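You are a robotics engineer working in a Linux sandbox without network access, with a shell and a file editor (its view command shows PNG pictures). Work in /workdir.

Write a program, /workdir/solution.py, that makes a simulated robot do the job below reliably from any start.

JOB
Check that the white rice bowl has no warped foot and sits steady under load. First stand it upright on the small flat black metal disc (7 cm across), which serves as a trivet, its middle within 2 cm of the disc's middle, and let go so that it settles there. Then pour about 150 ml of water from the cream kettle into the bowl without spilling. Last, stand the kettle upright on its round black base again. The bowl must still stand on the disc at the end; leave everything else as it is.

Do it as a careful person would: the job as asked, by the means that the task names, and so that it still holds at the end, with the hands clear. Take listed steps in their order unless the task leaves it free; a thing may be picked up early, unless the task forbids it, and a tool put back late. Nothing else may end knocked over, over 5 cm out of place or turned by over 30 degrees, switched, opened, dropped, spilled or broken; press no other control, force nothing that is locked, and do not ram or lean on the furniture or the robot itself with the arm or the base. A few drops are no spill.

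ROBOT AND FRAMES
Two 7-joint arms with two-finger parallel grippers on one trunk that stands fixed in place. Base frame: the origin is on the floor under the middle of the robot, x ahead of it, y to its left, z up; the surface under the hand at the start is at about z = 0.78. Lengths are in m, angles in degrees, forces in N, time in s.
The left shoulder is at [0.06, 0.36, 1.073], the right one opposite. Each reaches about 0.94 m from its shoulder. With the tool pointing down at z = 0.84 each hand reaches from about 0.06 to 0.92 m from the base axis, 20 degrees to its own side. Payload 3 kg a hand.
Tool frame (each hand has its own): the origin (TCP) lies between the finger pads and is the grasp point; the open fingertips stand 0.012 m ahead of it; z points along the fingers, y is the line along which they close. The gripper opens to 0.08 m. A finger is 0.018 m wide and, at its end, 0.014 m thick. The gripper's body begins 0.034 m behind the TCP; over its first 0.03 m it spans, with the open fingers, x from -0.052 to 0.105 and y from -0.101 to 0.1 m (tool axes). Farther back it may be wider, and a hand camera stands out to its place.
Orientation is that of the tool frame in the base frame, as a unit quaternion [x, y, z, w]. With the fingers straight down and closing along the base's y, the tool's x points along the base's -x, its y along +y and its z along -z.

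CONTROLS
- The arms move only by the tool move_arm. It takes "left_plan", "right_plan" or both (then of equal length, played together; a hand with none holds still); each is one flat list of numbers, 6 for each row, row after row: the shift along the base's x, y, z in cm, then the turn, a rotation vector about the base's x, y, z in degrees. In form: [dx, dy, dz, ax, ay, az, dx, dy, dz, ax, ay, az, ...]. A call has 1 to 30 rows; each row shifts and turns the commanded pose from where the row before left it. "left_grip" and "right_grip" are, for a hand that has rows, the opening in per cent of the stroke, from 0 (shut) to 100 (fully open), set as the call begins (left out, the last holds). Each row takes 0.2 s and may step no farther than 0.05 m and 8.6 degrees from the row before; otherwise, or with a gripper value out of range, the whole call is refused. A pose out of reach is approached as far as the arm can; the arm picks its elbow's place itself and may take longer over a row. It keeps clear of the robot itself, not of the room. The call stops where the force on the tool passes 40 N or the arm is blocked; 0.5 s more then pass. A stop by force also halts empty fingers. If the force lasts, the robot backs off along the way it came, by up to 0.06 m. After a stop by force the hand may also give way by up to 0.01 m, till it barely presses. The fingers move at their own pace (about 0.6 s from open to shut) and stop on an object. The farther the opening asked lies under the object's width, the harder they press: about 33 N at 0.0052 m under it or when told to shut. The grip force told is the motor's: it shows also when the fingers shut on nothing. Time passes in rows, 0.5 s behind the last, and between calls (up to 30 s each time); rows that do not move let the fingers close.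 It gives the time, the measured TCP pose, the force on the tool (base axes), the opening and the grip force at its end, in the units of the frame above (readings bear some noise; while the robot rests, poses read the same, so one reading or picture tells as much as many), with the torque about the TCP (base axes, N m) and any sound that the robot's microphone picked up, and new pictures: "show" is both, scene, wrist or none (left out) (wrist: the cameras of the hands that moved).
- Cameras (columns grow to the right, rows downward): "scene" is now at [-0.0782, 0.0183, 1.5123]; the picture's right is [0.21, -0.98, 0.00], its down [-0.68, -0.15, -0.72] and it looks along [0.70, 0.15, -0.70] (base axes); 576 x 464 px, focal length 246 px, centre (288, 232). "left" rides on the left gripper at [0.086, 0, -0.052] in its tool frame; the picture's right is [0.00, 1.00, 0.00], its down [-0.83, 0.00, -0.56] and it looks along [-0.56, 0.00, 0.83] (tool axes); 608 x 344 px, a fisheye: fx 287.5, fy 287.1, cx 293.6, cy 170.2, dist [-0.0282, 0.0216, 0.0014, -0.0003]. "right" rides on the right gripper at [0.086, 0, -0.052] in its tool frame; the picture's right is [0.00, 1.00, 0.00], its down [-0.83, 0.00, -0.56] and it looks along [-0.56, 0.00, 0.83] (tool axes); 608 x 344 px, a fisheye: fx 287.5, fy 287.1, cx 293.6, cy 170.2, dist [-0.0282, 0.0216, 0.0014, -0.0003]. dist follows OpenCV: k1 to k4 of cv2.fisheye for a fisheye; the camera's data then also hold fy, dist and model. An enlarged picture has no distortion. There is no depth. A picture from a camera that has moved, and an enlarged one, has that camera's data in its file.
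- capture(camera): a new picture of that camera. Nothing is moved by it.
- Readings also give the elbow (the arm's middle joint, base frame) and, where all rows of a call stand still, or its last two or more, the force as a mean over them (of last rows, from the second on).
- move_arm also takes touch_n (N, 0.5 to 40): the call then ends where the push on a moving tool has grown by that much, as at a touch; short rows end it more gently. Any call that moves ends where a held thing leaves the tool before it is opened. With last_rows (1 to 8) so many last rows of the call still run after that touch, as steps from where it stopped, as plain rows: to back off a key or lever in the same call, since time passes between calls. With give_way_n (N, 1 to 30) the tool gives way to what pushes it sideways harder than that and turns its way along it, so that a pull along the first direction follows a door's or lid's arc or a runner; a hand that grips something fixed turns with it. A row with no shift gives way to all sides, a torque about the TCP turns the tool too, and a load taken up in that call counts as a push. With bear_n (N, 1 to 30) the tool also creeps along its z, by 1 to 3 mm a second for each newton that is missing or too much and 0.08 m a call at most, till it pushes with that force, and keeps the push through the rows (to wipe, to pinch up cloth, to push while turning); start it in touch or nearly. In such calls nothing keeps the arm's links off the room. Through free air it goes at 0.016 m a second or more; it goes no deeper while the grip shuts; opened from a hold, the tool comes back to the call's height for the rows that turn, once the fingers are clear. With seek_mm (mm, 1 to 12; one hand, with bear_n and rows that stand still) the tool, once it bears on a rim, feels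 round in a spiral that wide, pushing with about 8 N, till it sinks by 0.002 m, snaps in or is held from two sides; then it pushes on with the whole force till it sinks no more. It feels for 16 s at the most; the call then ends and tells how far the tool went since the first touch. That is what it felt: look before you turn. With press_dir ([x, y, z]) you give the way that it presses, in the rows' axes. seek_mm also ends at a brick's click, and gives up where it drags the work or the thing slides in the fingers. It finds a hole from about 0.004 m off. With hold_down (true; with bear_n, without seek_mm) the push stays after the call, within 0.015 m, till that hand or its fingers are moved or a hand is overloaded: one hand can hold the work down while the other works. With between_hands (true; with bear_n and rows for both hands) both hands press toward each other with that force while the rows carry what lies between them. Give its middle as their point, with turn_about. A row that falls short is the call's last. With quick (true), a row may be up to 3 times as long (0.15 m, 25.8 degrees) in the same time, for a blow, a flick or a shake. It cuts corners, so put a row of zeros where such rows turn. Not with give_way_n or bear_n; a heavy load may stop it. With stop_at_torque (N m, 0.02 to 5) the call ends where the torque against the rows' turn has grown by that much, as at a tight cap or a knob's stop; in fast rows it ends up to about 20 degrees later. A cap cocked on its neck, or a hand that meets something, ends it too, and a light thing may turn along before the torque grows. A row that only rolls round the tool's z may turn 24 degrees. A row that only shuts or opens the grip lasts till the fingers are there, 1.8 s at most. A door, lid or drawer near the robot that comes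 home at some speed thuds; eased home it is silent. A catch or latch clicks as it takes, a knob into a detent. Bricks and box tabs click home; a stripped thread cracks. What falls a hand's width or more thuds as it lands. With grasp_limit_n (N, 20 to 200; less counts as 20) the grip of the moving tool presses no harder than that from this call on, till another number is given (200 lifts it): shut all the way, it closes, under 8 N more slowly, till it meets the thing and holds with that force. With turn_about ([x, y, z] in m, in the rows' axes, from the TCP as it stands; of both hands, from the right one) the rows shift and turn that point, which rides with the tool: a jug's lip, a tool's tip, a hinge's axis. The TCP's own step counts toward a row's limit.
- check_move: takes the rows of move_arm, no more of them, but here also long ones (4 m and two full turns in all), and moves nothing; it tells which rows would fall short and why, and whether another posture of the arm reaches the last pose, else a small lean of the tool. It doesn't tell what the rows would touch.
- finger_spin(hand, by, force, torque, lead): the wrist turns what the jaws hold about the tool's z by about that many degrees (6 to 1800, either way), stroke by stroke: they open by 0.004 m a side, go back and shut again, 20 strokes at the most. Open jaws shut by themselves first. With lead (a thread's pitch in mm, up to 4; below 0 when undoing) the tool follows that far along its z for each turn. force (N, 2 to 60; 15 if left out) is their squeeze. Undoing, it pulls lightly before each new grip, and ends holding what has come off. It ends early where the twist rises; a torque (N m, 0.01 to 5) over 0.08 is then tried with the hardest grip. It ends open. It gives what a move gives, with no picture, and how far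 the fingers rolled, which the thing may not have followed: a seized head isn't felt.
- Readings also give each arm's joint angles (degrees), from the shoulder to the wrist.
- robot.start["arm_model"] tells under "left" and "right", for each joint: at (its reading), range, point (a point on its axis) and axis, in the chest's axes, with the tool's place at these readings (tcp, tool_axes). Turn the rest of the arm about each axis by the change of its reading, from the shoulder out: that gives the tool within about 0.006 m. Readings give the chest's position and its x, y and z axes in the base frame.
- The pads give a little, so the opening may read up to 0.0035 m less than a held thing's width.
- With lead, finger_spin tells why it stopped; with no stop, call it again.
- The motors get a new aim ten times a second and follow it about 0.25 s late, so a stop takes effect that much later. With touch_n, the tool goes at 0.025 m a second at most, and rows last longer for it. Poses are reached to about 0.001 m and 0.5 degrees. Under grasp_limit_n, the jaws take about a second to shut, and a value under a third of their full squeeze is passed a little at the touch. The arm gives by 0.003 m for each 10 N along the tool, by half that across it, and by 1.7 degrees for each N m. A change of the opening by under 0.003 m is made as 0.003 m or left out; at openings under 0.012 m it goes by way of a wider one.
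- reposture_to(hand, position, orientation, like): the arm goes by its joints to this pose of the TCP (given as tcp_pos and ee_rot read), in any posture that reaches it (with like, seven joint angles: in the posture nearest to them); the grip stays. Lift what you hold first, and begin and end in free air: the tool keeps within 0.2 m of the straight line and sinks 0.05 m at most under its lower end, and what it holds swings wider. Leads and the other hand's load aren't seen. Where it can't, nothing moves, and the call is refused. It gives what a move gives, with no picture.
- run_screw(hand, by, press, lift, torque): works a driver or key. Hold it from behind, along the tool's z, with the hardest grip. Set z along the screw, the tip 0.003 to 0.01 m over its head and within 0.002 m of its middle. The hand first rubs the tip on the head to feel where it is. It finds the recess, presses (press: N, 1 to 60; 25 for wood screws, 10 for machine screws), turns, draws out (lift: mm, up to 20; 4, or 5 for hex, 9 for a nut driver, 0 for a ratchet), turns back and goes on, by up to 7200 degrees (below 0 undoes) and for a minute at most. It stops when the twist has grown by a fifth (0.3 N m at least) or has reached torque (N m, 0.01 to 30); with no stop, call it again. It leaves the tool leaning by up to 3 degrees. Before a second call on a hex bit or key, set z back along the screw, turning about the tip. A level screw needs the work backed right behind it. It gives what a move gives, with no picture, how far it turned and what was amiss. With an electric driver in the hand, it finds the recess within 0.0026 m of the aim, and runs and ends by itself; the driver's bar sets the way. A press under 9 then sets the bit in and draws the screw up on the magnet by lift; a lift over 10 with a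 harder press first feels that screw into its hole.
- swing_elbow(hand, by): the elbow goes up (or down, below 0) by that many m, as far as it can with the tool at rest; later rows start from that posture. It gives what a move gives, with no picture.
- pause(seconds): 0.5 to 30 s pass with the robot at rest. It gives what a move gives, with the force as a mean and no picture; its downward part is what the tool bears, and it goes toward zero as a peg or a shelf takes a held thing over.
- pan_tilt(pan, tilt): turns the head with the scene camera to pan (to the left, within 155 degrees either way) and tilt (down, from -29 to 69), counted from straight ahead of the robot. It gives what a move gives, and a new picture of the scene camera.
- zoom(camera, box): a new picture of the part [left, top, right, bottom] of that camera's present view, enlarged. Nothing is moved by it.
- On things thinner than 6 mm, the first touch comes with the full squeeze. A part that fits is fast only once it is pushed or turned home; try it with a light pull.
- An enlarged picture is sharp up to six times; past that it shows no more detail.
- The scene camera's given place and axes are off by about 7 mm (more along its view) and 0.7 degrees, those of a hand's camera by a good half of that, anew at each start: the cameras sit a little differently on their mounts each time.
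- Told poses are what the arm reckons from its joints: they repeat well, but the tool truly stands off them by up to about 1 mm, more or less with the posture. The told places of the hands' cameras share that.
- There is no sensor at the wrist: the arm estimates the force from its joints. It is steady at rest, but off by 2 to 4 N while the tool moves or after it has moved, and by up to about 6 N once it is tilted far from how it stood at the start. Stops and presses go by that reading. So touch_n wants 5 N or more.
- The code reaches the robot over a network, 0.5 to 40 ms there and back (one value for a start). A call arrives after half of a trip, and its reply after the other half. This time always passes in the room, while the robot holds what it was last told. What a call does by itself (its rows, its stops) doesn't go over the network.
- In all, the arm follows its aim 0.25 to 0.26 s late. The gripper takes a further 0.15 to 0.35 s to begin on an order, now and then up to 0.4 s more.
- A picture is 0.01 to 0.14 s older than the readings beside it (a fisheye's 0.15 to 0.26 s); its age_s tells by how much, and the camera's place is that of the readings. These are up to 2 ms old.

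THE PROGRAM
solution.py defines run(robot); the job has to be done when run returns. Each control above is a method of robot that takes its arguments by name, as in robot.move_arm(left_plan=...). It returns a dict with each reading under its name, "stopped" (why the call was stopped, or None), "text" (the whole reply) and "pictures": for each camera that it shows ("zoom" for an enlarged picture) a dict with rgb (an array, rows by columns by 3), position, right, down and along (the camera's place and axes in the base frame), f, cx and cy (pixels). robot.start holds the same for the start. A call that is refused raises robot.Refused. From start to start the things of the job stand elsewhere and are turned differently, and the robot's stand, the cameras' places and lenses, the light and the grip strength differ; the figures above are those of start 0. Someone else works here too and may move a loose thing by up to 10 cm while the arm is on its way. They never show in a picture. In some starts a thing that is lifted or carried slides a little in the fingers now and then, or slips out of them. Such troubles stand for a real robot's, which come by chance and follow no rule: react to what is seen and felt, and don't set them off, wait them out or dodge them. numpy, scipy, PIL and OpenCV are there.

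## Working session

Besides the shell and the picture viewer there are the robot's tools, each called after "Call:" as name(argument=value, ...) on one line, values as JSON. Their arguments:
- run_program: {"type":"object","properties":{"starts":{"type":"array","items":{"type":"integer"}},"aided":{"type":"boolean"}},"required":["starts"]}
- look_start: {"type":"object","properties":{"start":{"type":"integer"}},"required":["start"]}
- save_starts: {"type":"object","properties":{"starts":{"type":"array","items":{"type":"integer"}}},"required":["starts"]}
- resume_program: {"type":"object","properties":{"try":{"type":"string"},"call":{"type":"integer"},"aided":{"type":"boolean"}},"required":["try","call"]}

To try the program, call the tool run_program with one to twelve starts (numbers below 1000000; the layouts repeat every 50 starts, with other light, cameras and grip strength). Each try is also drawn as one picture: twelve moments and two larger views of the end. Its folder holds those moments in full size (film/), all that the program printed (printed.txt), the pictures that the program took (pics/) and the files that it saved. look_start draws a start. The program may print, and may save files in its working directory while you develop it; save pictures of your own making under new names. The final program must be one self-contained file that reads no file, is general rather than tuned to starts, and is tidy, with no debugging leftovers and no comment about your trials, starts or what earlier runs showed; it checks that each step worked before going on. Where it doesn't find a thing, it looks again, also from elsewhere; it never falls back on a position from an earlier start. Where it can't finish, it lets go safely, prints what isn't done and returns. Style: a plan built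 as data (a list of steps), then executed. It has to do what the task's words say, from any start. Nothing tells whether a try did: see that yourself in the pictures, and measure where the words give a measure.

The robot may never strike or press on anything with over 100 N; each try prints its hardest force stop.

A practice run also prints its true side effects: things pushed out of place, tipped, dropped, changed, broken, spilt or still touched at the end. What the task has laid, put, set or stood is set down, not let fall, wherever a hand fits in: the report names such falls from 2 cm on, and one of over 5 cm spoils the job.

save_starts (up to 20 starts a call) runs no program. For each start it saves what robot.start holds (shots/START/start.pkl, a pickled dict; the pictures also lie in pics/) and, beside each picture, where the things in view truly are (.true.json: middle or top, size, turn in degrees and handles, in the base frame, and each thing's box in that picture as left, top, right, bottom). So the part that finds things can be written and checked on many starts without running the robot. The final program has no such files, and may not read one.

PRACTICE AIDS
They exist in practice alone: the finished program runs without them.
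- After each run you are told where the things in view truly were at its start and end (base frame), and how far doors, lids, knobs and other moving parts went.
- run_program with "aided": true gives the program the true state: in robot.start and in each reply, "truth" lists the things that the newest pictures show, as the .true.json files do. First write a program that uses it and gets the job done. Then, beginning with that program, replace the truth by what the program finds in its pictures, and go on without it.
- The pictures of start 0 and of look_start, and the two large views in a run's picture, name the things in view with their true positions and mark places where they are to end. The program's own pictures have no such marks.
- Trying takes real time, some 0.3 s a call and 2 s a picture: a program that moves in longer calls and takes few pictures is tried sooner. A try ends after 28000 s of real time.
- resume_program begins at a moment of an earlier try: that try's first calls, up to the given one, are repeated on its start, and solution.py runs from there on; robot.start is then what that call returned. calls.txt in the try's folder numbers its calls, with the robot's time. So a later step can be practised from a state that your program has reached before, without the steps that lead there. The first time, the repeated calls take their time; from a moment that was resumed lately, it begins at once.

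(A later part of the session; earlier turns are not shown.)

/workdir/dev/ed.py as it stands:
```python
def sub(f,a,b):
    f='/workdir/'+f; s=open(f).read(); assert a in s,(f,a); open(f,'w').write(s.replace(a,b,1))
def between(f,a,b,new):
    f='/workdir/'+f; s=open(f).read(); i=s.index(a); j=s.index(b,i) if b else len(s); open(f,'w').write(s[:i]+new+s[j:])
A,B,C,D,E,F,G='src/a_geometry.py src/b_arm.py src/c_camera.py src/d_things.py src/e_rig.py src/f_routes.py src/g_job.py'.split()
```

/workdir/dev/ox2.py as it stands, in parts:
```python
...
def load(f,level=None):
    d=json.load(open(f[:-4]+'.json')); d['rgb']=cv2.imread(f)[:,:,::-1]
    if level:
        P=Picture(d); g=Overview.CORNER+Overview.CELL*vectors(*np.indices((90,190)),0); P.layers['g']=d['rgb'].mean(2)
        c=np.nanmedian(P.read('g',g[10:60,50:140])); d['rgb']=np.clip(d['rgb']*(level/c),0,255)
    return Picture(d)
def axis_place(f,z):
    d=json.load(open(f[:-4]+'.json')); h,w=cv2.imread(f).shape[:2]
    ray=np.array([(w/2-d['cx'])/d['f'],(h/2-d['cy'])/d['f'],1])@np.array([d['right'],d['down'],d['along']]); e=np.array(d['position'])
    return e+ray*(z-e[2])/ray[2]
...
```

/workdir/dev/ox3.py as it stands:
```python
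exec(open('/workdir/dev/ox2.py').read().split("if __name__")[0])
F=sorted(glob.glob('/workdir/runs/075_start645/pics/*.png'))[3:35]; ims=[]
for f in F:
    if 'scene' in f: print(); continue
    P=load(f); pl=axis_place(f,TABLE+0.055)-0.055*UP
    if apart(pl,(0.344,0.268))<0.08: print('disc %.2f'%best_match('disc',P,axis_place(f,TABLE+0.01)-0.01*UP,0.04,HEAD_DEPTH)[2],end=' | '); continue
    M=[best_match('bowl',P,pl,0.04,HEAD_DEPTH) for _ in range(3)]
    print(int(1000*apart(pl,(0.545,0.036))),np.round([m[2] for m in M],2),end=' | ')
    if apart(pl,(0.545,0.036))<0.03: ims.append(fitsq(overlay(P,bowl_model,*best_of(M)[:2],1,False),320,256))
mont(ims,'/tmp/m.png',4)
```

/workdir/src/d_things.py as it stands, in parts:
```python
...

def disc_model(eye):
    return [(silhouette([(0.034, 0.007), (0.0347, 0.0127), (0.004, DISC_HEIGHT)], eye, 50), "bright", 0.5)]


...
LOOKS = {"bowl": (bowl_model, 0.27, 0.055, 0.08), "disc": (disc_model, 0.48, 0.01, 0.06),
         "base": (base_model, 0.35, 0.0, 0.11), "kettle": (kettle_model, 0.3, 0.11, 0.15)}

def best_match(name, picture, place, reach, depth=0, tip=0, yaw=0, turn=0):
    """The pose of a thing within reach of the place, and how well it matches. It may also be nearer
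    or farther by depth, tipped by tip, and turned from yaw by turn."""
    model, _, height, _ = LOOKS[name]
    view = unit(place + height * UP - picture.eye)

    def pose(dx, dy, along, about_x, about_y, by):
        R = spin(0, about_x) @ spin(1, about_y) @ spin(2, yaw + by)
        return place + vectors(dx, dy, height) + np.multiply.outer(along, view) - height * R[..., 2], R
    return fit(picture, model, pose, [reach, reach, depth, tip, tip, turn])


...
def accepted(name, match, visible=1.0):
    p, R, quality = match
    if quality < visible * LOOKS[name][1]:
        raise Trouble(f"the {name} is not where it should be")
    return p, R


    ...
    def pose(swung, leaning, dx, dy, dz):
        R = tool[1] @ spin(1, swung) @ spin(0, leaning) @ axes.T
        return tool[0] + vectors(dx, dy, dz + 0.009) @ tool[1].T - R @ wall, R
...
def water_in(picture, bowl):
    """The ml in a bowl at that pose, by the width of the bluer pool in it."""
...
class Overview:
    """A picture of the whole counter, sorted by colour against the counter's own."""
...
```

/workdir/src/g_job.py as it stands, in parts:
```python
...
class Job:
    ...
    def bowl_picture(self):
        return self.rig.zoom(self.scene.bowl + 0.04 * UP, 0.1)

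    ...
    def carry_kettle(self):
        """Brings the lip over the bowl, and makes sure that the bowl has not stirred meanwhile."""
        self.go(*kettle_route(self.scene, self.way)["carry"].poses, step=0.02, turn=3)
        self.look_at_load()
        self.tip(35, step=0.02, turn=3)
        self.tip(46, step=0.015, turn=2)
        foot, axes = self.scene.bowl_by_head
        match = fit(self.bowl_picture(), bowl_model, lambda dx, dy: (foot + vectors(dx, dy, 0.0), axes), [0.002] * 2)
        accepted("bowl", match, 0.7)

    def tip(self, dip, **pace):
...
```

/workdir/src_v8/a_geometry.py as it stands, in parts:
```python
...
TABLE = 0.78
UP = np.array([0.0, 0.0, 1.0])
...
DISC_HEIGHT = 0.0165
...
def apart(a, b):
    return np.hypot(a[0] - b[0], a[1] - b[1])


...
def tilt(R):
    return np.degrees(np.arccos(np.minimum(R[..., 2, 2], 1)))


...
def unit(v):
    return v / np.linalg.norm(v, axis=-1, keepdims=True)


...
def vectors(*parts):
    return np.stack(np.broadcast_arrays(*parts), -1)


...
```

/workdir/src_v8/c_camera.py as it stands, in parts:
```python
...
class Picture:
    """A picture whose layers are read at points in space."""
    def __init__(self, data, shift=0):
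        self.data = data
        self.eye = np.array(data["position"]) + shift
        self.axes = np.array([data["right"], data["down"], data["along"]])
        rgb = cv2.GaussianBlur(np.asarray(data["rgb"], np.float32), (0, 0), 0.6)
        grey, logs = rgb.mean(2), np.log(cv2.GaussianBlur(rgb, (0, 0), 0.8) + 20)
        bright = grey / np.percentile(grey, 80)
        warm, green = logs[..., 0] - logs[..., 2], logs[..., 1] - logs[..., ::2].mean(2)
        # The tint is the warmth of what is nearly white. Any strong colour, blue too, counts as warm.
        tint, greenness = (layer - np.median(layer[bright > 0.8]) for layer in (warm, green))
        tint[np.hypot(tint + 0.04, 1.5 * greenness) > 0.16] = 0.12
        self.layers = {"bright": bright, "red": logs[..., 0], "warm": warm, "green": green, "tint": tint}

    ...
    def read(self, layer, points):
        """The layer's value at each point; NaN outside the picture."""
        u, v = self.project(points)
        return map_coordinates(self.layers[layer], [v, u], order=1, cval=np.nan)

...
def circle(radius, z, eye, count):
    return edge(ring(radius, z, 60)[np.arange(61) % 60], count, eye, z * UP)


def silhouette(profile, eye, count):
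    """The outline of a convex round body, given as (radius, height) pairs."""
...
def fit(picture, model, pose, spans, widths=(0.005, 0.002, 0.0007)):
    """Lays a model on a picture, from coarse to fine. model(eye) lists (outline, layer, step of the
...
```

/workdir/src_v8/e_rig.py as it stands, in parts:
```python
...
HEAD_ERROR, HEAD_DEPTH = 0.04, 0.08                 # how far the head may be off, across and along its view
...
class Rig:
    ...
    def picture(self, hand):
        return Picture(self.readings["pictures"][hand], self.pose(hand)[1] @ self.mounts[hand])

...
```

View /tmp/m.png

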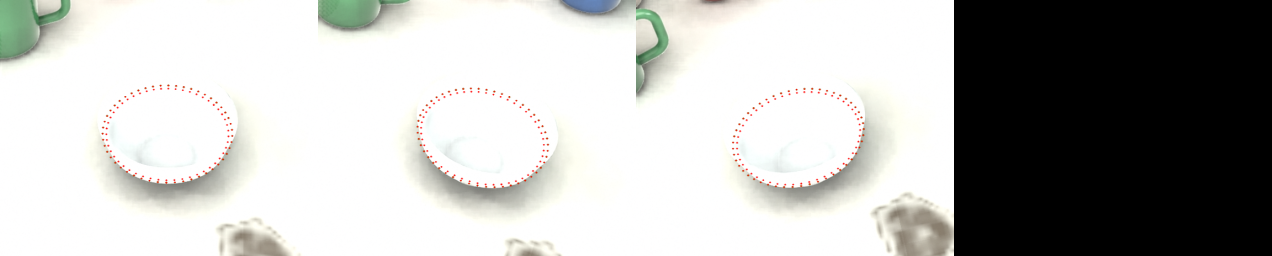

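```bash
cd /workdir && export OMP_NUM_THREADS=1 && python - <<'EOF'
exec(open('dev/ed.py').read())
sub(C,'''        bright = grey / np.percentile(grey, 80)
''','''        bright, self.glare = grey / np.percentile(grey, 80), (grey > 250).mean() > 0.2
''')
sub(D,'''def disc_model(eye):
''','''def glaring_bowl_model(eye):
    """Glare burns out most of the rim, but the whole bowl stands out from its shadow."""
    body = silhouette([(0.0652, 0.062), (0.0625, 0.049), (0.0565, 0.036), (0.049, 0.027)], eye, 100)
    return [(body, "bright", -0.03), (circle(0.0615, 0.061, eye, 50), "bright", 0.03)]


def disc_model(eye):
''')
sub(D,'''def best_match(name, picture, place, reach, depth=0, tip=0, yaw=0, turn=0):
''','''def model_of(name, picture):
    return glaring_bowl_model if name == "bowl" and picture.glare else LOOKS[name][0]


def best_match(name, picture, place, reach, depth=0, tip=0, yaw=0, turn=0):
''')
sub(D,'''    model, _, height, _ = LOOKS[name]
''','''    height = LOOKS[name][2]
''')
sub(D,'''    return fit(picture, model, pose, [reach, reach, depth, tip, tip, turn])
''','''    return fit(picture, model_of(name, picture), pose, [reach, reach, depth, tip, tip, turn])
''')
sub(G,'''        foot, axes = self.scene.bowl_by_head
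        match = fit(self.bowl_picture(), bowl_model, lambda dx, dy: (foot + vectors(dx, dy, 0.0), axes), [0.002] * 2)
        accepted("bowl", match, 0.7)
''','''        picture, (foot, axes) = self.bowl_picture(), self.scene.bowl_by_head
        match = fit(picture, model_of("bowl", picture), lambda *by: (foot + vectors(*by, 0.0), axes), [0.002] * 2)
        accepted("bowl", match, 0.7)
''')
EOF
sed -i 's/overlay(P,bowl_model/overlay(P,model_of("bowl",P)/; s/np.round(\[m\[2\] for m in M\],2)/"G" if P.glare else "n","%.2f"%min(m[2] for m in M)/' dev/ox3.py; python dev/ox3.py
cat > dev/ox4.py <<'EOF'
exec(open('/workdir/dev/ox2.py').read().split("if __name__")[0])
def gain_of(d,level):
    f=sorted(glob.glob(d+'/pics/*_scene.png'))[1]; P=load(f); g=Overview.CORNER+Overview.CELL*vectors(*np.indices((90,190)),0); P.layers['g']=P.data['rgb'].mean(2)
    return level/np.nanmedian(P.read('g',g[10:60,50:140])), P.read('g',vectors(0.97,np.linspace(-0.1,0.1,9),0.92)).mean()
def over(f,k):
    d=json.load(open(f[:-4]+'.json')); d['rgb']=np.clip(cv2.imread(f)[:,:,::-1]*k,0,255); return Picture(d)
if __name__=='__main__':
  level=float(sys.argv[1]); w645=gain_of('/workdir/runs/075_start645',1)[1]; eq=[]
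  for d in sorted(glob.glob('/workdir/runs/072_*')):
    k,w=gain_of(d,level); eq.append(level/k*w645/w)
    groups=[[]]
    for f in sorted(glob.glob(d+'/pics/*.png')):
        if 'scene' in f: groups.append([])
        elif 'zoom' in f: groups[-1].append(f)
    g=max(groups,key=len); place=axis_place(g[-4],TABLE+DISC_HEIGHT+0.04)-0.04*UP
    Z=[f for f in g if apart(axis_place(f,TABLE+DISC_HEIGHT+0.04),place)<0.004]
    P0,P=over(Z[0],1.0),over(Z[0],k)
    a,b=[best_match('bowl',p,place,0.015,depth=HEAD_DEPTH,tip=10) for p in(P0,P)]
    Pc=over(Z[1],k); qc=fit(Pc,model_of('bowl',Pc),lambda *by:(b[0]+vectors(*by,0.0),b[1]),[0.002]*2)[2]
    def W(p,pose):
        try: return '%.0f'%water_in(p,pose[:2])
        except Trouble: return 'hid'
    S=[Z[3]]+Z[-13::3]
    v=unit(place-P.eye); e=b[0]+0.055*b[1][:,2]-a[0]-0.055*a[1][:,2]
    print(d[-3:],'G' if P.glare else 'n','q%.2f'%b[2],'G' if Pc.glare else 'n','%.2f'%qc,'along %.0f across %.0f dtilt %.0f'%(1000*e@v,1000*np.linalg.norm(e-(e@v)*v),tilt(a[1].T@b[1])),' '.join(W(over(f,1.0),a)+'/'+W(over(f,k),b) for f in S),flush=True)
  print('645 is like level',np.median(eq).round())
EOF
(python dev/ox4.py 290 > /tmp/a.txt & python dev/ox4.py 330 > /tmp/b.txt; wait); cat /tmp/a.txt /tmp/b.txt
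```

```text
disc 0.69 | 325 n 0.15 | 231 G 0.14 | 257 G 0.16 | 29 G 0.41 | 51 G 0.03 | 388 G 0.11 | 
299 G 0.19 | 353 n 0.08 | disc 0.73 | 315 n 0.14 | 233 G 0.13 | 383 n 0.09 | 27 G 0.41 | 38 G 0.04 | 101 G 0.13 | 
311 n 0.08 | 359 n 0.09 | disc 0.71 | 326 n 0.09 | 221 G 0.08 | 337 n 0.07 | 20 G 0.41 | 36 G 0.36 | 59 G 0.07 | 
disc 0.72 | 318 n 0.14 | 263 G 0.14 | 624 G q0.34 G 0.35 along 25 across 3 dtilt 10 0/0 35/42 75/85 101/119 126/155 153/187
627 G q0.40 n 0.10 along 6 across 1 dtilt 7 0/0 72/73 94/97 121/125 126/137 145/159
628 G q0.38 G 0.38 along 14 across 1 dtilt 9 0/0 32/38 73/82 109/116 118/138 148/176
629 G q0.41 G 0.45 along -14 across 1 dtilt 4 0/0 72/70 103/97 106/103 126/120 157/145
631 G q0.39 G 0.42 along -14 across 1 dtilt 3 0/0 0/0 45/46 87/85 121/110 148/129
632 G q0.36 G 0.42 along 7 across 2 dtilt 4 0/0 138/142 151/152 152/163 159/159 152/155
634 G q0.42 G 0.41 along 33 across 1 dtilt 4 0/0 121/145 124/147 130/160 118/142 138/167
637 G q0.38 G 0.48 along 3 across 0 dtilt 3 0/10 76/78 102/105 116/hid 126/hid 148/hid
638 G q0.38 G 0.43 along 22 across 3 dtilt 8 0/15 141/151 144/151 146/153 159/166 159/167
639 G q0.33 G 0.41 along -5 across 1 dtilt 3 0/10 43/37 53/49 92/hid 121/hid 139/hid
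640 G q0.35 G 0.39 along 7 across 2 dtilt 3 0/8 106/112 128/139 137/142 138/141 139/145
641 G q0.44 G 0.44 along -9 across 1 dtilt 2 0/0 60/60 90/87 123/113 125/118 147/134
645 is like level 293.0
624 G q0.24 G 0.26 along 28 across 4 dtilt 2 0/0 35/45 75/91 101/127 126/159 153/186
627 G q0.30 G 0.36 along 28 across 4 dtilt 7 0/0 72/85 94/114 121/141 126/157 145/173
628 G q0.26 G 0.33 along 38 across 5 dtilt 8 0/0 32/52 73/93 109/138 118/155 148/187
629 G q0.25 G 0.39 along 32 across 5 dtilt 7 0/18 72/92 103/136 106/140 126/165 157/181
631 G q0.25 G 0.31 along 43 across 6 dtilt 8 0/0 0/0 45/68 87/125 121/165 148/197
632 G q0.24 G 0.31 along 38 across 5 dtilt 10 0/0 138/172 151/199 152/203 159/210 152/196
634 G q0.31 G 0.29 along 22 across 1 dtilt 15 0/0 121/137 124/139 130/152 118/134 138/164
637 G q0.30 G 0.30 along 21 across 2 dtilt 8 0/0 76/83 102/119 116/138 125/148 148/172
638 G q0.28 G 0.34 along 13 across 2 dtilt 7 0/0 141/154 144/156 146/158 156/172 160/173
639 G q0.24 G 0.25 along 40 across 2 dtilt 12 0/0 42/53 53/64 92/115 121/161 140/185
640 G q0.23 G 0.23 along 59 across 4 dtilt 5 0/0 106/175 127/202 136/208 137/207 140/210
641 G q0.30 G 0.30 along 38 across 4 dtilt 5 0/0 60/79 89/118 123/152 126/162 146/188
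645 is like level 293.0
```

View /tmp/m.png

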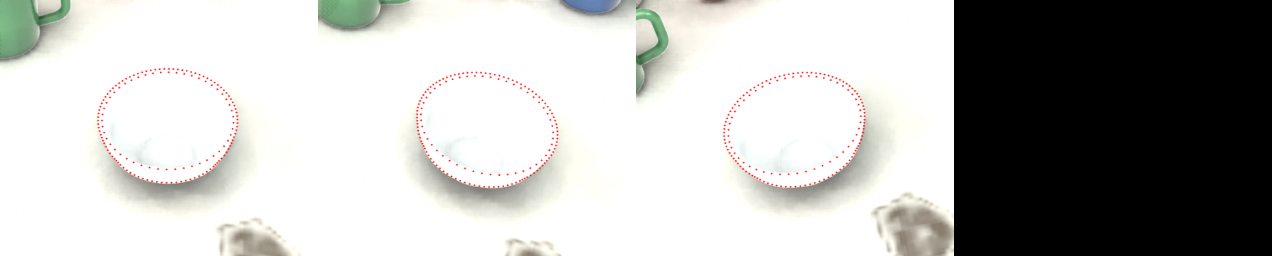

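```bash
cd /workdir && ls && wc -l src/*.py && md5sum solution.py && diff -r src src_v8
```

```text
build.sh
dev
pics
runs
shots
solution.py
solution_v6.txt
src
src_v1
src_v2
src_v3
src_v4
src_v5
src_v6
src_v7
src_v8
start0
  166 src/a_geometry.py
  179 src/b_arm.py
  107 src/c_camera.py
  205 src/d_things.py
  108 src/e_rig.py
  109 src/f_routes.py
  485 src/g_job.py
 1359 total
3f3d3ed9cab34a90423b56c970905954  solution.py
diff -r src/c_camera.py src_v8/c_camera.py
12c12
<         bright, self.glare = grey / np.percentile(grey, 80), (grey > 250).mean() > 0.2
---
>         bright = grey / np.percentile(grey, 80)
diff -r src/d_things.py src_v8/d_things.py
25,30d24
< def glaring_bowl_model(eye):
<     """Glare burns out most of the rim, but the whole bowl stands out from its shadow."""
<     body = silhouette([(0.0652, 0.062), (0.0625, 0.049), (0.0565, 0.036), (0.049, 0.027)], eye, 100)
<     return [(body, "bright", -0.03), (circle(0.0615, 0.061, eye, 50), "bright", 0.03)]
< 
< 
65,68d58
< def model_of(name, picture):
<     return glaring_bowl_model if name == "bowl" and picture.glare else LOOKS[name][0]
< 
< 
72c62
<     height = LOOKS[name][2]
---
>     model, _, height, _ = LOOKS[name]
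78c68
<     return fit(picture, model_of(name, picture), pose, [reach, reach, depth, tip, tip, turn])
---
>     return fit(picture, model, pose, [reach, reach, depth, tip, tip, turn])
151,162c141,149
< SIGNS = [
<     ("bowl", [("pale", 1, ring(0.048, 0.058, 10)), ("pale", 1, ring(0.02, 0.05, 4)),
<               ("pale", -1, ring(0.088, 0.05, 14))]),
<     # In glaring light the bowl has no tint, but it still has a shadow.
<     ("bowl", [("plain", 1, ring(0.055, 0.06, 12)), ("shaded", -1, ring(0.055, 0.06, 12)),
<               ("shaded", 1, ring(0.045, 0.0, 16)[5:12]), ("shaded", -1, ring(0.12, 0.0, 16)[4:13])]),
<     ("disc", [("dark", 1, ring(0.02, 0.014, 8)), ("dark", -1, ring(0.052, 0.008, 14))]),
<     ("kettle", [("cream", 1, np.concatenate([ring(0.03, z, 4) for z in (0.04, 0.08, 0.12)])),
<                 ("cream", -1, np.array([(0, y, z) for y in (-0.095, 0.095) for z in (0.06, 0.14)])),
<                 ("dark", 1, ring(0.085, 0.015, 12)[4:9]), ("dark", 1, ring(0.03, 0.215, 5))]),
<     ("urn", [("dark", 1, ring(0.11, 0.02, 18)[6:13]), ("dark", 1, ring(0.11, 0.07, 18)[6:13]),
<              ("dark", -1, ring(0.15, 0.0, 18)[6:13]), ("dark", -1, ring(0.11, 0.14, 18)[7:12])])]
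---
> SIGNS = {
>     "bowl": [("pale", 1, ring(0.048, 0.058, 10)), ("pale", 1, ring(0.02, 0.05, 4)),
>              ("pale", -1, ring(0.088, 0.05, 14))],
>     "disc": [("dark", 1, ring(0.02, 0.014, 8)), ("dark", -1, ring(0.052, 0.008, 14))],
>     "kettle": [("cream", 1, np.concatenate([ring(0.03, z, 4) for z in (0.04, 0.08, 0.12)])),
>                ("cream", -1, np.array([(0, y, z) for y in (-0.095, 0.095) for z in (0.06, 0.14)])),
>                ("dark", 1, ring(0.085, 0.015, 12)[4:9]), ("dark", 1, ring(0.03, 0.215, 5))],
>     "urn": [("dark", 1, ring(0.11, 0.02, 18)[6:13]), ("dark", 1, ring(0.11, 0.07, 18)[6:13]),
>             ("dark", -1, ring(0.15, 0.0, 18)[6:13]), ("dark", -1, ring(0.11, 0.14, 18)[7:12])]}
177d163
<                  "shaded": (abs(bright - 0.73) < 0.18) & (np.hypot(warm, green) < 0.1),
187,194c173,179
<         for signs in (signs for thing, signs in SIGNS if thing == name):
<             score = sum(sign * np.nan_to_num(self.picture.read(kind, places[:, None] + points @ facing)).mean(1)
<                         for kind, sign, points in signs)
<             for _ in range(count):
<                 best = places[score.argmax()]
<                 near = np.linalg.norm(places - best, axis=1) < 0.06
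<                 yield places[near & (score > score.max() - 0.1)].mean(0)
<                 score[near] = -9
---
>         score = sum(sign * np.nan_to_num(self.picture.read(kind, places[:, None] + points @ facing)).mean(1)
>                     for kind, sign, points in SIGNS[name])
>         for _ in range(count):
>             best = places[score.argmax()]
>             near = np.linalg.norm(places - best, axis=1) < 0.06
>             yield places[near & (score > score.max() - 0.1)].mean(0)
>             score[near] = -9
diff -r src/g_job.py src_v8/g_job.py
7,8c7,8
< FIRST_LEVEL, TOP_LEVELS = 135, (150, 156, 161, 165)
< LEAST_ML = 132
---
> FIRST_LEVEL, LAST_LEVEL = 135, 163
> LEAST_ML = 138
327,328c327,328
<         picture, (foot, axes) = self.bowl_picture(), self.scene.bowl_by_head
<         match = fit(picture, model_of("bowl", picture), lambda *by: (foot + vectors(*by, 0.0), axes), [0.002] * 2)
---
>         foot, axes = self.scene.bowl_by_head
>         match = fit(self.bowl_picture(), bowl_model, lambda dx, dy: (foot + vectors(dx, dy, 0.0), axes), [0.002] * 2)
346,347c346,347
<         for top_level in TOP_LEVELS:
<             self.pour_to(np.clip(self.water + 45, FIRST_LEVEL, top_level), dry_dip)
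---
>         for _ in range(4):
>             self.pour_to(np.clip(self.water + 45, FIRST_LEVEL, LAST_LEVEL), dry_dip)
```

```bash
cd /workdir && cat src/a_geometry.py src/c_camera.py src/d_things.py
```

```text
"""Stand the rice bowl on the trivet, pour 150 ml of water into it, put the kettle back.

Lengths are in m and angles in degrees, in the base frame unless a tool frame is named.
A pose is a pair (position, rotation matrix); most helpers also take stacks of them.
"""
from collections import namedtuple
from contextlib import suppress
from types import SimpleNamespace

import cv2
import numpy as np
from scipy.ndimage import distance_transform_edt, map_coordinates
from scipy.spatial.transform import Rotation

TABLE = 0.78
UP = np.array([0.0, 0.0, 1.0])
HANDS = ("left", "right")
OTHER = {"left": "right", "right": "left"}
SIDE = {"left": 1, "right": -1}

BOWL_RADIUS, BOWL_HEIGHT = 0.065, 0.063
PINCH_RADIUS, PINCH_HEIGHT, PINCH_DIP = 0.0585, 0.049, 73
DISC_HEIGHT = 0.0165
SEAT = TABLE + 0.016                            # height of the kettle's foot on its base
KNOB_OUT, KNOB_HEIGHT = 0.013, 0.224            # from the middle of the kettle's foot
HOOK_OUT, HOOK_HEIGHT = 0.102, 0.105
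ARCH_OUT, ARCH_HEIGHT = 0.09, 0.173             # the top of the handle
LIP = np.array([0.0775, 0.0, 0.184])
BAR, BAR_IN_HAND = np.array([-0.125, 0.0, 0.113]), np.array([0.009, 0.0, -0.019])
WEDGED, SWUNG = 9.5, -12                        # how the kettle leans in the hand: upright, and steeply tipped
RANDOM = np.random.default_rng(0)


class Trouble(Exception):
    """A step cannot be finished."""


class OutOfReach(Trouble):
    """The hand ended short of its aim."""


# ---------------------------------------------------------------- geometry

def heading(angle):
    a = np.radians(angle)
    return np.stack([np.cos(a), np.sin(a), np.zeros_like(a)], -1)


def bearing(v):
    return np.degrees(np.arctan2(v[..., 1], v[..., 0]))


def wrap(angle):
    return (angle + 180) % 360 - 180


def spin(axis, angle):
    a = np.radians(angle)
    i, j = (axis + 1) % 3, (axis + 2) % 3
    R = np.zeros(np.shape(a) + (3, 3))
    R[..., axis, axis] = 1
    R[..., i, i] = R[..., j, j] = np.cos(a)
    R[..., j, i], R[..., i, j] = np.sin(a), -np.sin(a)
    return R


def tool_axes(yaw, dip, roll=0):
    """Fingers toward yaw and dip below level; at roll 0 the camera is on top."""
    level = np.array([[0.0, 0.0, 1.0], [0.0, -1.0, 0.0], [1.0, 0.0, 0.0]])
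    return spin(2, yaw) @ spin(1, dip) @ level @ spin(2, roll)


def at_height(place, z):
    return np.array([place[0], place[1], z])


def raised(pose, by):
    return pose[0] + by * UP, pose[1]


def backed(pose, by):
    return pose[0] - by * pose[1][..., 2], pose[1]


def apart(a, b):
    return np.hypot(a[0] - b[0], a[1] - b[1])


def unlike(a, b):
    """The distance between two poses, with a radian counted as 0.1 m."""
    return np.linalg.norm(a[0] - b[0]) + 0.1 * Rotation.from_matrix(a[1] @ b[1].T).magnitude()


def tilt(R):
    return np.degrees(np.arccos(np.minimum(R[..., 2, 2], 1)))


def dip_of(R):
    return np.degrees(np.arctan2(-R[2, 2], R[2, 0]))


def unit(v):
    return v / np.linalg.norm(v, axis=-1, keepdims=True)


def swing(a, b):
    """The least rotation that takes the direction a to the direction b, if they are near."""
    return Rotation.from_rotvec(np.cross(unit(a), unit(b))).as_matrix()


def vectors(*parts):
    return np.stack(np.broadcast_arrays(*parts), -1)


def ring(radius, z, count):
    return radius * heading(np.arange(count) * 360 / count) + z * UP


def home_pose(hand):
    """High up at the arm's own side, out of the head's view of the counter."""
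    return np.array([0.32, 0.52 * SIDE[hand], 1.28]), tool_axes(0, 90, 180)


def pinch_pose(foot, yaw, roll):
    """Fingers astride the wall of a bowl, on the side opposite yaw."""
    return foot + PINCH_HEIGHT * UP - PINCH_RADIUS * heading(yaw), tool_axes(yaw, PINCH_DIP, roll)


def knob_pose(foot, spout, yaw, dip):
    """Fingers round the lid's knob of a kettle whose spout points that way."""
    return foot + KNOB_HEIGHT * UP + KNOB_OUT * heading(spout), tool_axes(yaw, dip, 180)


def arch_pose(foot, spout, yaw, dip):
    """Fingers squarely astride the top of the handle, with the camera on its outer side."""
    along = tool_axes(yaw, dip)[..., 2]
    across = unit(np.cross(heading(spout), along))
    return foot + ARCH_HEIGHT * UP - ARCH_OUT * heading(spout), np.stack([np.cross(across, along), across, along], -1)


def hook_pose(foot, spout):
    """Level fingers that shut round the handle, with its bar caught behind the pads."""
    return foot + HOOK_HEIGHT * UP - HOOK_OUT * heading(spout), tool_axes(spout, 0)


def hooked_kettle(lean, slide=0.0, swivel=0.0, roll=0.0):
    """The pose of the hooked kettle in the tool frame."""
    R = tool_axes(0, -lean, roll).swapaxes(-1, -2) @ spin(2, swivel)
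    return BAR_IN_HAND - R @ BAR - R[..., 2] * np.asarray(slide)[..., None], R


def slide_of(hang):
    """How far the hooked kettle has slid down along its handle."""
    return (BAR_IN_HAND - hang[0] - hang[1] @ BAR) @ hang[1][:, 2]


def usual_hang(dip):
    """The hooked kettle swings back in the hand in two stages as the hand tips forward."""
    return hooked_kettle(np.interp(dip, [57, 71, 81, 94], [WEDGED, -4, -4, -17]))


def pour_pose(bowl, yaw, dip, hang):
    """The lip a little short of the bowl's middle, as low as the kettle's foot allows."""
    R = tool_axes(yaw, dip)
    z = TABLE + np.interp(tilt(R @ hang[1]), [45, 55, 70, 78], [0.2, 0.16, 0.132, 0.12])
    return vectors(bowl[0], bowl[1], z) - 0.026 * heading(yaw) - R @ (hang[0] + hang[1] @ LIP), R
# ---------------------------------------------------------------- pictures and outline fitting

class Picture:
    """A picture whose layers are read at points in space."""

    def __init__(self, data, shift=0):
        self.data = data
        self.eye = np.array(data["position"]) + shift
        self.axes = np.array([data["right"], data["down"], data["along"]])
        rgb = cv2.GaussianBlur(np.asarray(data["rgb"], np.float32), (0, 0), 0.6)
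        grey, logs = rgb.mean(2), np.log(cv2.GaussianBlur(rgb, (0, 0), 0.8) + 20)
        bright, self.glare = grey / np.percentile(grey, 80), (grey > 250).mean() > 0.2
        warm, green = logs[..., 0] - logs[..., 2], logs[..., 1] - logs[..., ::2].mean(2)
        # The tint is the warmth of what is nearly white. Any strong colour, blue too, counts as warm.
        tint, greenness = (layer - np.median(layer[bright > 0.8]) for layer in (warm, green))
        tint[np.hypot(tint + 0.04, 1.5 * greenness) > 0.16] = 0.12
        self.layers = {"bright": bright, "red": logs[..., 0], "warm": warm, "green": green, "tint": tint}

    def project(self, points):
        data = self.data
        x, y, z = np.moveaxis((points - self.eye) @ self.axes.T, -1, 0)
        if data.get("model") == "fisheye":
            out = np.hypot(x, y) + 1e-9
            angle = np.arctan2(out, z)
            scale = angle * np.polyval([*data["dist"][::-1], 1], angle ** 2) / out
        else:
            scale = 1 / np.maximum(z, 1e-3)
        return data["cx"] + data["f"] * x * scale, data["cy"] + data.get("fy", data["f"]) * y * scale

    def read(self, layer, points):
        """The layer's value at each point; NaN outside the picture."""
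        u, v = self.project(points)
        return map_coordinates(self.layers[layer], [v, u], order=1, cval=np.nan)

    def box(self, centre, radius):
        """The part of the picture that holds a ball."""
        u, v = self.project(centre)
        half = radius * self.data["f"] / ((centre - self.eye) @ self.axes[2])
        height, width = self.layers["bright"].shape
        box = np.clip([u - 1.25 * half, v - half, u + 1.25 * half, v + half], 0, [width, height] * 2)
        return [int(edge) for edge in box]


def polyline(corners, count):
    """Evenly spaced points along a line through the corners, and its direction at them."""
    corners = np.array(corners, float)
    run = np.concatenate([[0], np.cumsum(np.linalg.norm(np.diff(corners, axis=0), axis=1))])
    at = (np.arange(count) + 0.5) / count * run[-1]
    before, after = (np.stack([np.interp(at + d, run, c) for c in corners.T], 1) for d in (-5e-4, 5e-4))
    return (before + after) / 2, after - before


def edge(corners, count, eye, inside):
    """Points along a line, and the normals that lead away from the inside as the eye sees it."""
    points, tangents = polyline(corners, count)
    normals = unit(np.cross(tangents, points - eye))
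    return points, normals * np.sign((normals * (points - inside)).sum(1, keepdims=True))


def circle(radius, z, eye, count):
    return edge(ring(radius, z, 60)[np.arange(61) % 60], count, eye, z * UP)


def silhouette(profile, eye, count):
    """The outline of a convex round body, given as (radius, height) pairs."""
    points = np.concatenate([ring(r, z, 60) for r, z in profile])
    view = unit(points.mean(0) - eye)
    across = np.linalg.svd(view[None])[2][1:]
    flat = (points - eye) @ across.T / ((points - eye) @ view)[:, None]
    hull = cv2.convexHull(np.float32(1000 * flat), returnPoints=False)[:, 0]
    return edge(points[np.append(hull, hull[0])], count, eye, points.mean(0))


def where(outline, keep):
    chosen = keep(outline[0])
    return outline[0][chosen], outline[1][chosen]


def fit(picture, model, pose, spans, widths=(0.005, 0.002, 0.0007)):
    """Lays a model on a picture, from coarse to fine. model(eye) lists (outline, layer, step of the
    layer along the normals); pose(*offsets) places it, for offsets within the spans. Returns the
    best pose and how well it matches, up to 1."""
    spans = np.array(spans, float)
    best, reach, free = 0 * spans, spans, np.count_nonzero(spans)
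    for width in widths:
        p, R = pose(*best)
        eye = (picture.eye - p) @ R
        edges = model(eye)
        width = max(width, 1.3 * np.linalg.norm(eye) / picture.data["f"])

        def placed(points, offsets):
            p, R = pose(*offsets)
            return p[..., None, :] + points @ R.swapaxes(-1, -2)

        def match(*offsets):
            votes = np.concatenate([np.tanh((picture.read(layer, placed(points + width * normals, offsets))
                                             - picture.read(layer, placed(points - width * normals, offsets))) / step)
                                    for (points, normals), layer, step in edges], 1)
            return np.nansum(votes, 1) / np.maximum(np.isfinite(votes).sum(1), 0.6 * votes.shape[1])

        bounds = np.stack([np.maximum(best - reach, -spans), np.minimum(best + reach, spans)], 1)
        best, quality = search(match, bounds, 50 * free, 3 * free + 4, best)
        # The next round keeps each offset to where it moves the outline by a few widths.
        rays = unit(placed(edges[0][0][0], (best + np.vstack([0 * spans, np.diag(spans)])).T) - picture.eye)
        moved = np.linalg.norm(rays[1:] - rays[0], axis=-1).mean(1) * np.linalg.norm(eye)
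        reach = spans / np.maximum(moved / (2 * width), 1)
    return (*pose(*best), quality)
# ---------------------------------------------------------------- how the things look
# Each model is given about the middle of the thing's foot, the kettle's with its spout along x.

POOL = np.array([(0.024, 0.054, 5), (0.0348, 0.045, 26), (0.0466, 0.033, 88), (0.0514, 0.0275, 129),
                 (0.0546, 0.0216, 180), (0.0585, 0.012, 272)]).T    # radius, depth under the rim, ml
HANDLE = [(-0.068, 0, 0.178), (-0.1, 0, 0.181), (-0.113, 0, 0.173), (-0.121, 0, 0.162),
          (-0.126, 0, 0.065), (-0.117, 0, 0.0515), (-0.105, 0, 0.044), (-0.084, 0, 0.04)]
SWITCH = np.array([(0.107, -0.013, 0.022), (0.1255, -0.013, 0.021), (0.1255, 0.013, 0.021),
                   (0.107, 0.013, 0.022)]) @ spin(2, 120).T


def pads_model(eye):
    """The dark pads of the open fingers, in the tool frame."""
    corners = np.array([(0.009, 0.0405, 0.0089), (0.009, 0.0495, 0.0089), (0.009, 0.0495, -0.0056),
                        (0.009, 0.0396, -0.0146), (0.009, 0.0346, -0.0146)])
    return [(edge(corners * (1, side, 1), 30, eye, (0.009, 0.04 * side, -0.005)), "bright", 0.4) for side in (1, -1)]


def bowl_model(eye):
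    """Bluer inside than the counter, with a bright band for a rim."""
    outer, inner = circle(0.0652, 0.062, eye, 50), circle(0.0615, 0.061, eye, 50)
    return [(outer, "tint", 0.04), (outer, "bright", -0.08), (inner, "bright", 0.08)]


def glaring_bowl_model(eye):
    """Glare burns out most of the rim, but the whole bowl stands out from its shadow."""
    body = silhouette([(0.0652, 0.062), (0.0625, 0.049), (0.0565, 0.036), (0.049, 0.027)], eye, 100)
    return [(body, "bright", -0.03), (circle(0.0615, 0.061, eye, 50), "bright", 0.03)]


def disc_model(eye):
    return [(silhouette([(0.034, 0.007), (0.0347, 0.0127), (0.004, DISC_HEIGHT)], eye, 50), "bright", 0.5)]


def base_model(eye):
    """The front of the base, which a kettle on it does not hide."""
    outline = silhouette([(0.09, -0.016), (0.09, 0.005)], eye, 70)
    return [(where(outline, lambda p: p @ unit(eye * (1, 1, 0)) > -0.02), "bright", 0.5)]


def kettle_model(eye):
    """Both sides of the handle, the flanks, the lid, the black band round the foot and the switch."""
    bar, along = polyline(HANDLE, 36)
    across = unit(np.cross(along, bar - eye))
    body = silhouette([(0.08, 0.02), (0.061, 0.19)], eye, 70)
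    return [((bar + 0.012 * across, across), "bright", 0.3), ((bar - 0.012 * across, -across), "bright", 0.3),
            (where(body, lambda p: abs(p[:, 2] - 0.105) < 0.078), "warm", -0.1),
            (silhouette([(0.0595, 0.1978), (0.045, 0.2035), (0.02, 0.208)], eye, 50), "bright", 0.3),
            (where(circle(0.08, 0.02, eye, 60), lambda p: p @ unit(eye * (1, 1, 0)) > 0.04), "bright", -0.4),
            (edge(SWITCH, 30, eye, SWITCH.mean(0)), "bright", 0.3)]


def mount_error(picture, tool):
    """How far a hand camera sits from its told place (tool frame), by where it sees its own fingers."""
    p, R = tool
    seen, _, quality = fit(picture, pads_model, lambda *shift: (p - vectors(*shift) @ R.T, R), [0.012] * 3)
    return (p - seen) @ R if quality > 0.4 else np.zeros(3)


# Each thing's model, the least match that counts, and the height and radius of a ball round it.
LOOKS = {"bowl": (bowl_model, 0.27, 0.055, 0.08), "disc": (disc_model, 0.48, 0.01, 0.06),
         "base": (base_model, 0.35, 0.0, 0.11), "kettle": (kettle_model, 0.3, 0.11, 0.15)}


def model_of(name, picture):
    return glaring_bowl_model if name == "bowl" and picture.glare else LOOKS[name][0]


def best_match(name, picture, place, reach, depth=0, tip=0, yaw=0, turn=0):
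    """The pose of a thing within reach of the place, and how well it matches. It may also be nearer
    or farther by depth, tipped by tip, and turned from yaw by turn."""
    height = LOOKS[name][2]
    view = unit(place + height * UP - picture.eye)

    def pose(dx, dy, along, about_x, about_y, by):
        R = spin(0, about_x) @ spin(1, about_y) @ spin(2, yaw + by)
        return place + vectors(dx, dy, height) + np.multiply.outer(along, view) - height * R[..., 2], R
    return fit(picture, model_of(name, picture), pose, [reach, reach, depth, tip, tip, turn])


def best_of(matches):
    return max(matches, key=lambda match: match[2])


def accepted(name, match, visible=1.0):
    p, R, quality = match
    if quality < visible * LOOKS[name][1]:
        raise Trouble(f"the {name} is not where it should be")
    return p, R


def locate(name, picture, place, reach, visible=1.0, **freedom):
    return accepted(name, best_match(name, picture, place, reach, **freedom), visible)


def held_bowl(picture, tool, roll):
    """The pose of the bowl in the hand whose camera took the picture. It may have swung or slid."""
    wall, axes = pinch_pose(np.zeros(3), 0, roll)

    def pose(swung, leaning, dx, dy, dz):
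        R = tool[1] @ spin(1, swung) @ spin(0, leaning) @ axes.T
        return tool[0] + vectors(dx, dy, dz + 0.009) @ tool[1].T - R @ wall, R
    match = fit(picture, bowl_model, pose, [20, 4, 0.007, 0.002, 0.015], (0.002, 0.001, 0.0007))
    return accepted("bowl", match, 0.8)


def held_kettle(picture, tool, quick=False):
    """How the kettle hangs in the hand whose camera took the picture: its pose in the tool frame."""
    def match_near(lean, slide):
        def pose(more_lean, more_slide, swivel, roll, dy, dz):
            p, R = hooked_kettle(lean + more_lean, slide + more_slide, swivel, roll)
            return tool[0] + (p + vectors(0.0, dy, dz)) @ tool[1].T, tool[1] @ R
        return fit(picture, kettle_model, pose, [17, 0.026, 10] + ([0, 0, 0] if quick else [8, 0.004, 0.006]))
    guesses = [(-3, 0.018)] if quick else [(-3, 0.018), (3, 0.012), (-15, 0.045)]
    match = best_of(match_near(*guess) for guess in guesses)
    if dip_of(tool[1]) > 76 and match[2] < 0.25:    # it has swung back till its handle covers the camera
        return hooked_kettle(SWUNG)
    p, R = accepted("kettle", match, 0.5)
    return (p - tool[0]) @ tool[1], tool[1].T @ R


def water_in(picture, bowl):
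    """The ml in a bowl at that pose, by the width of the bluer pool in it."""
    axis = bowl[1][:, 2]
    rim = bowl[0] + BOWL_HEIGHT * axis
    warm, red = (picture.read(layer, rim + ring(0.057, 0, 90)) for layer in ("warm", "red"))
    covered = (picture.layers["warm"] > np.nanpercentile(warm, 25) + 0.1) | (
        picture.layers["red"] < np.nanpercentile(red, 60) - 0.7)
    picture.layers["pool"] = np.where(cv2.dilate(np.uint8(covered), np.ones((7, 7))), np.nan,
                                      cv2.GaussianBlur(picture.layers["warm"], (0, 0), 1.2))

    def votes(radius, dx, dy, width):
        centre = rim + 0.035 * (axis - UP) + vectors(dx, dy, 0.0) - np.interp(radius, *POOL[:2])[:, None] * axis
        outer, inner = (centre[:, None] + ring(1, 0, 90) * (radius + d)[:, None, None] for d in (width, -width))
        rays = picture.eye - outer
        through = outer + rays * ((rim - outer) @ axis / (rays @ axis))[..., None]
        step = np.tanh((picture.read("pool", outer) - picture.read("pool", inner)) / 0.04)
        return np.where(np.linalg.norm(through - rim, axis=-1) < 0.06, step, np.nan)

    def match(*pool):
        both = np.concatenate([votes(*pool, width) for width in (0.001, 0.0025)], 1)
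        return np.nansum(both, 1) / np.maximum(np.isfinite(both).sum(1), 60)

    if np.isfinite(votes(np.array([0.052]), 0.0, 0.0, 0.001)).mean() < 0.2:
        raise Trouble("the inside of the bowl is hidden")
    best, quality = search(match, [POOL[0, [0, -1]], (-0.0015, 0.0015), (-0.0015, 0.0015)], 100, 6)
    return np.interp(best[0], POOL[0], POOL[2]) if quality > 0.35 else 0.0


# Where, seen along x, a thing shows (1) or does not show (-1) a kind of colour.
SIGNS = [
    ("bowl", [("pale", 1, ring(0.048, 0.058, 10)), ("pale", 1, ring(0.02, 0.05, 4)),
              ("pale", -1, ring(0.088, 0.05, 14))]),
    # In glaring light the bowl has no tint, but it still has a shadow.
    ("bowl", [("plain", 1, ring(0.055, 0.06, 12)), ("shaded", -1, ring(0.055, 0.06, 12)),
              ("shaded", 1, ring(0.045, 0.0, 16)[5:12]), ("shaded", -1, ring(0.12, 0.0, 16)[4:13])]),
    ("disc", [("dark", 1, ring(0.02, 0.014, 8)), ("dark", -1, ring(0.052, 0.008, 14))]),
    ("kettle", [("cream", 1, np.concatenate([ring(0.03, z, 4) for z in (0.04, 0.08, 0.12)])),
                ("cream", -1, np.array([(0, y, z) for y in (-0.095, 0.095) for z in (0.06, 0.14)])),
                ("dark", 1, ring(0.085, 0.015, 12)[4:9]), ("dark", 1, ring(0.03, 0.215, 5))]),
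    ("urn", [("dark", 1, ring(0.11, 0.02, 18)[6:13]), ("dark", 1, ring(0.11, 0.07, 18)[6:13]),
             ("dark", -1, ring(0.15, 0.0, 18)[6:13]), ("dark", -1, ring(0.11, 0.14, 18)[7:12])])]


class Overview:
    """A picture of the whole counter, sorted by colour against the counter's own."""
    CORNER, CELL = np.array([0.26, -0.7, TABLE]), 0.008

    def __init__(self, picture):
        self.picture = picture
        self.grid = self.CORNER + self.CELL * vectors(*np.indices((90, 190)), 0)
        counter = {name: np.nanmedian(picture.read(name, self.grid[10:60, 50:140])) for name in picture.layers}
        bright = picture.layers["bright"] / counter["bright"]
        warm, green = (picture.layers[name] - counter[name] for name in ("warm", "green"))
        cream = (bright > 0.55) & (abs(warm - 0.27) < 0.17) & (abs(green) < 0.1)
        kinds = {"dark": bright < 0.45, "cream": cream,
                 "shaded": (abs(bright - 0.73) < 0.18) & (np.hypot(warm, green) < 0.1),
                 "pale": (bright > 0.7) & (abs(warm + 0.11) < 0.088) & (abs(green) < 0.04),
                 "plain": (abs(bright - 1) < 0.25) & (np.hypot(warm, green) < 0.06),
                 "coloured": (np.hypot(warm, 1.5 * green) > 0.25) & ~cream}
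        picture.layers.update({name: np.float32(mask) for name, mask in kinds.items()})

    def candidates(self, name, count=3):
        """The places on the counter that look most like the thing's foot, best first."""
        places = self.grid[:, :165].reshape(-1, 3)
        facing = spin(2, bearing(places - self.picture.eye)).swapaxes(1, 2)
        for signs in (signs for thing, signs in SIGNS if thing == name):
            score = sum(sign * np.nan_to_num(self.picture.read(kind, places[:, None] + points @ facing)).mean(1)
                        for kind, sign, points in signs)
            for _ in range(count):
                best = places[score.argmax()]
                near = np.linalg.norm(places - best, axis=1) < 0.06
                yield places[near & (score > score.max() - 0.1)].mean(0)
                score[near] = -9

    def clutter(self):
        """Distance function of the coloured things of about a mug's height."""
        taken = np.all([self.picture.read("coloured", self.grid + z * UP) > 0.5 for z in (0.02, 0.06)], 0)
        on_counter = np.maximum.accumulate(self.picture.read("plain", self.grid) > 0.9)
        free = distance_transform_edt(~(taken & on_counter)) * self.CELL

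        def beside(x, y):
            cells = [(x - self.CORNER[0]) / self.CELL, (y - self.CORNER[1]) / self.CELL]
            return map_coordinates(free, cells, order=1, mode="nearest")
        return prism(beside, TABLE + 0.1)
```

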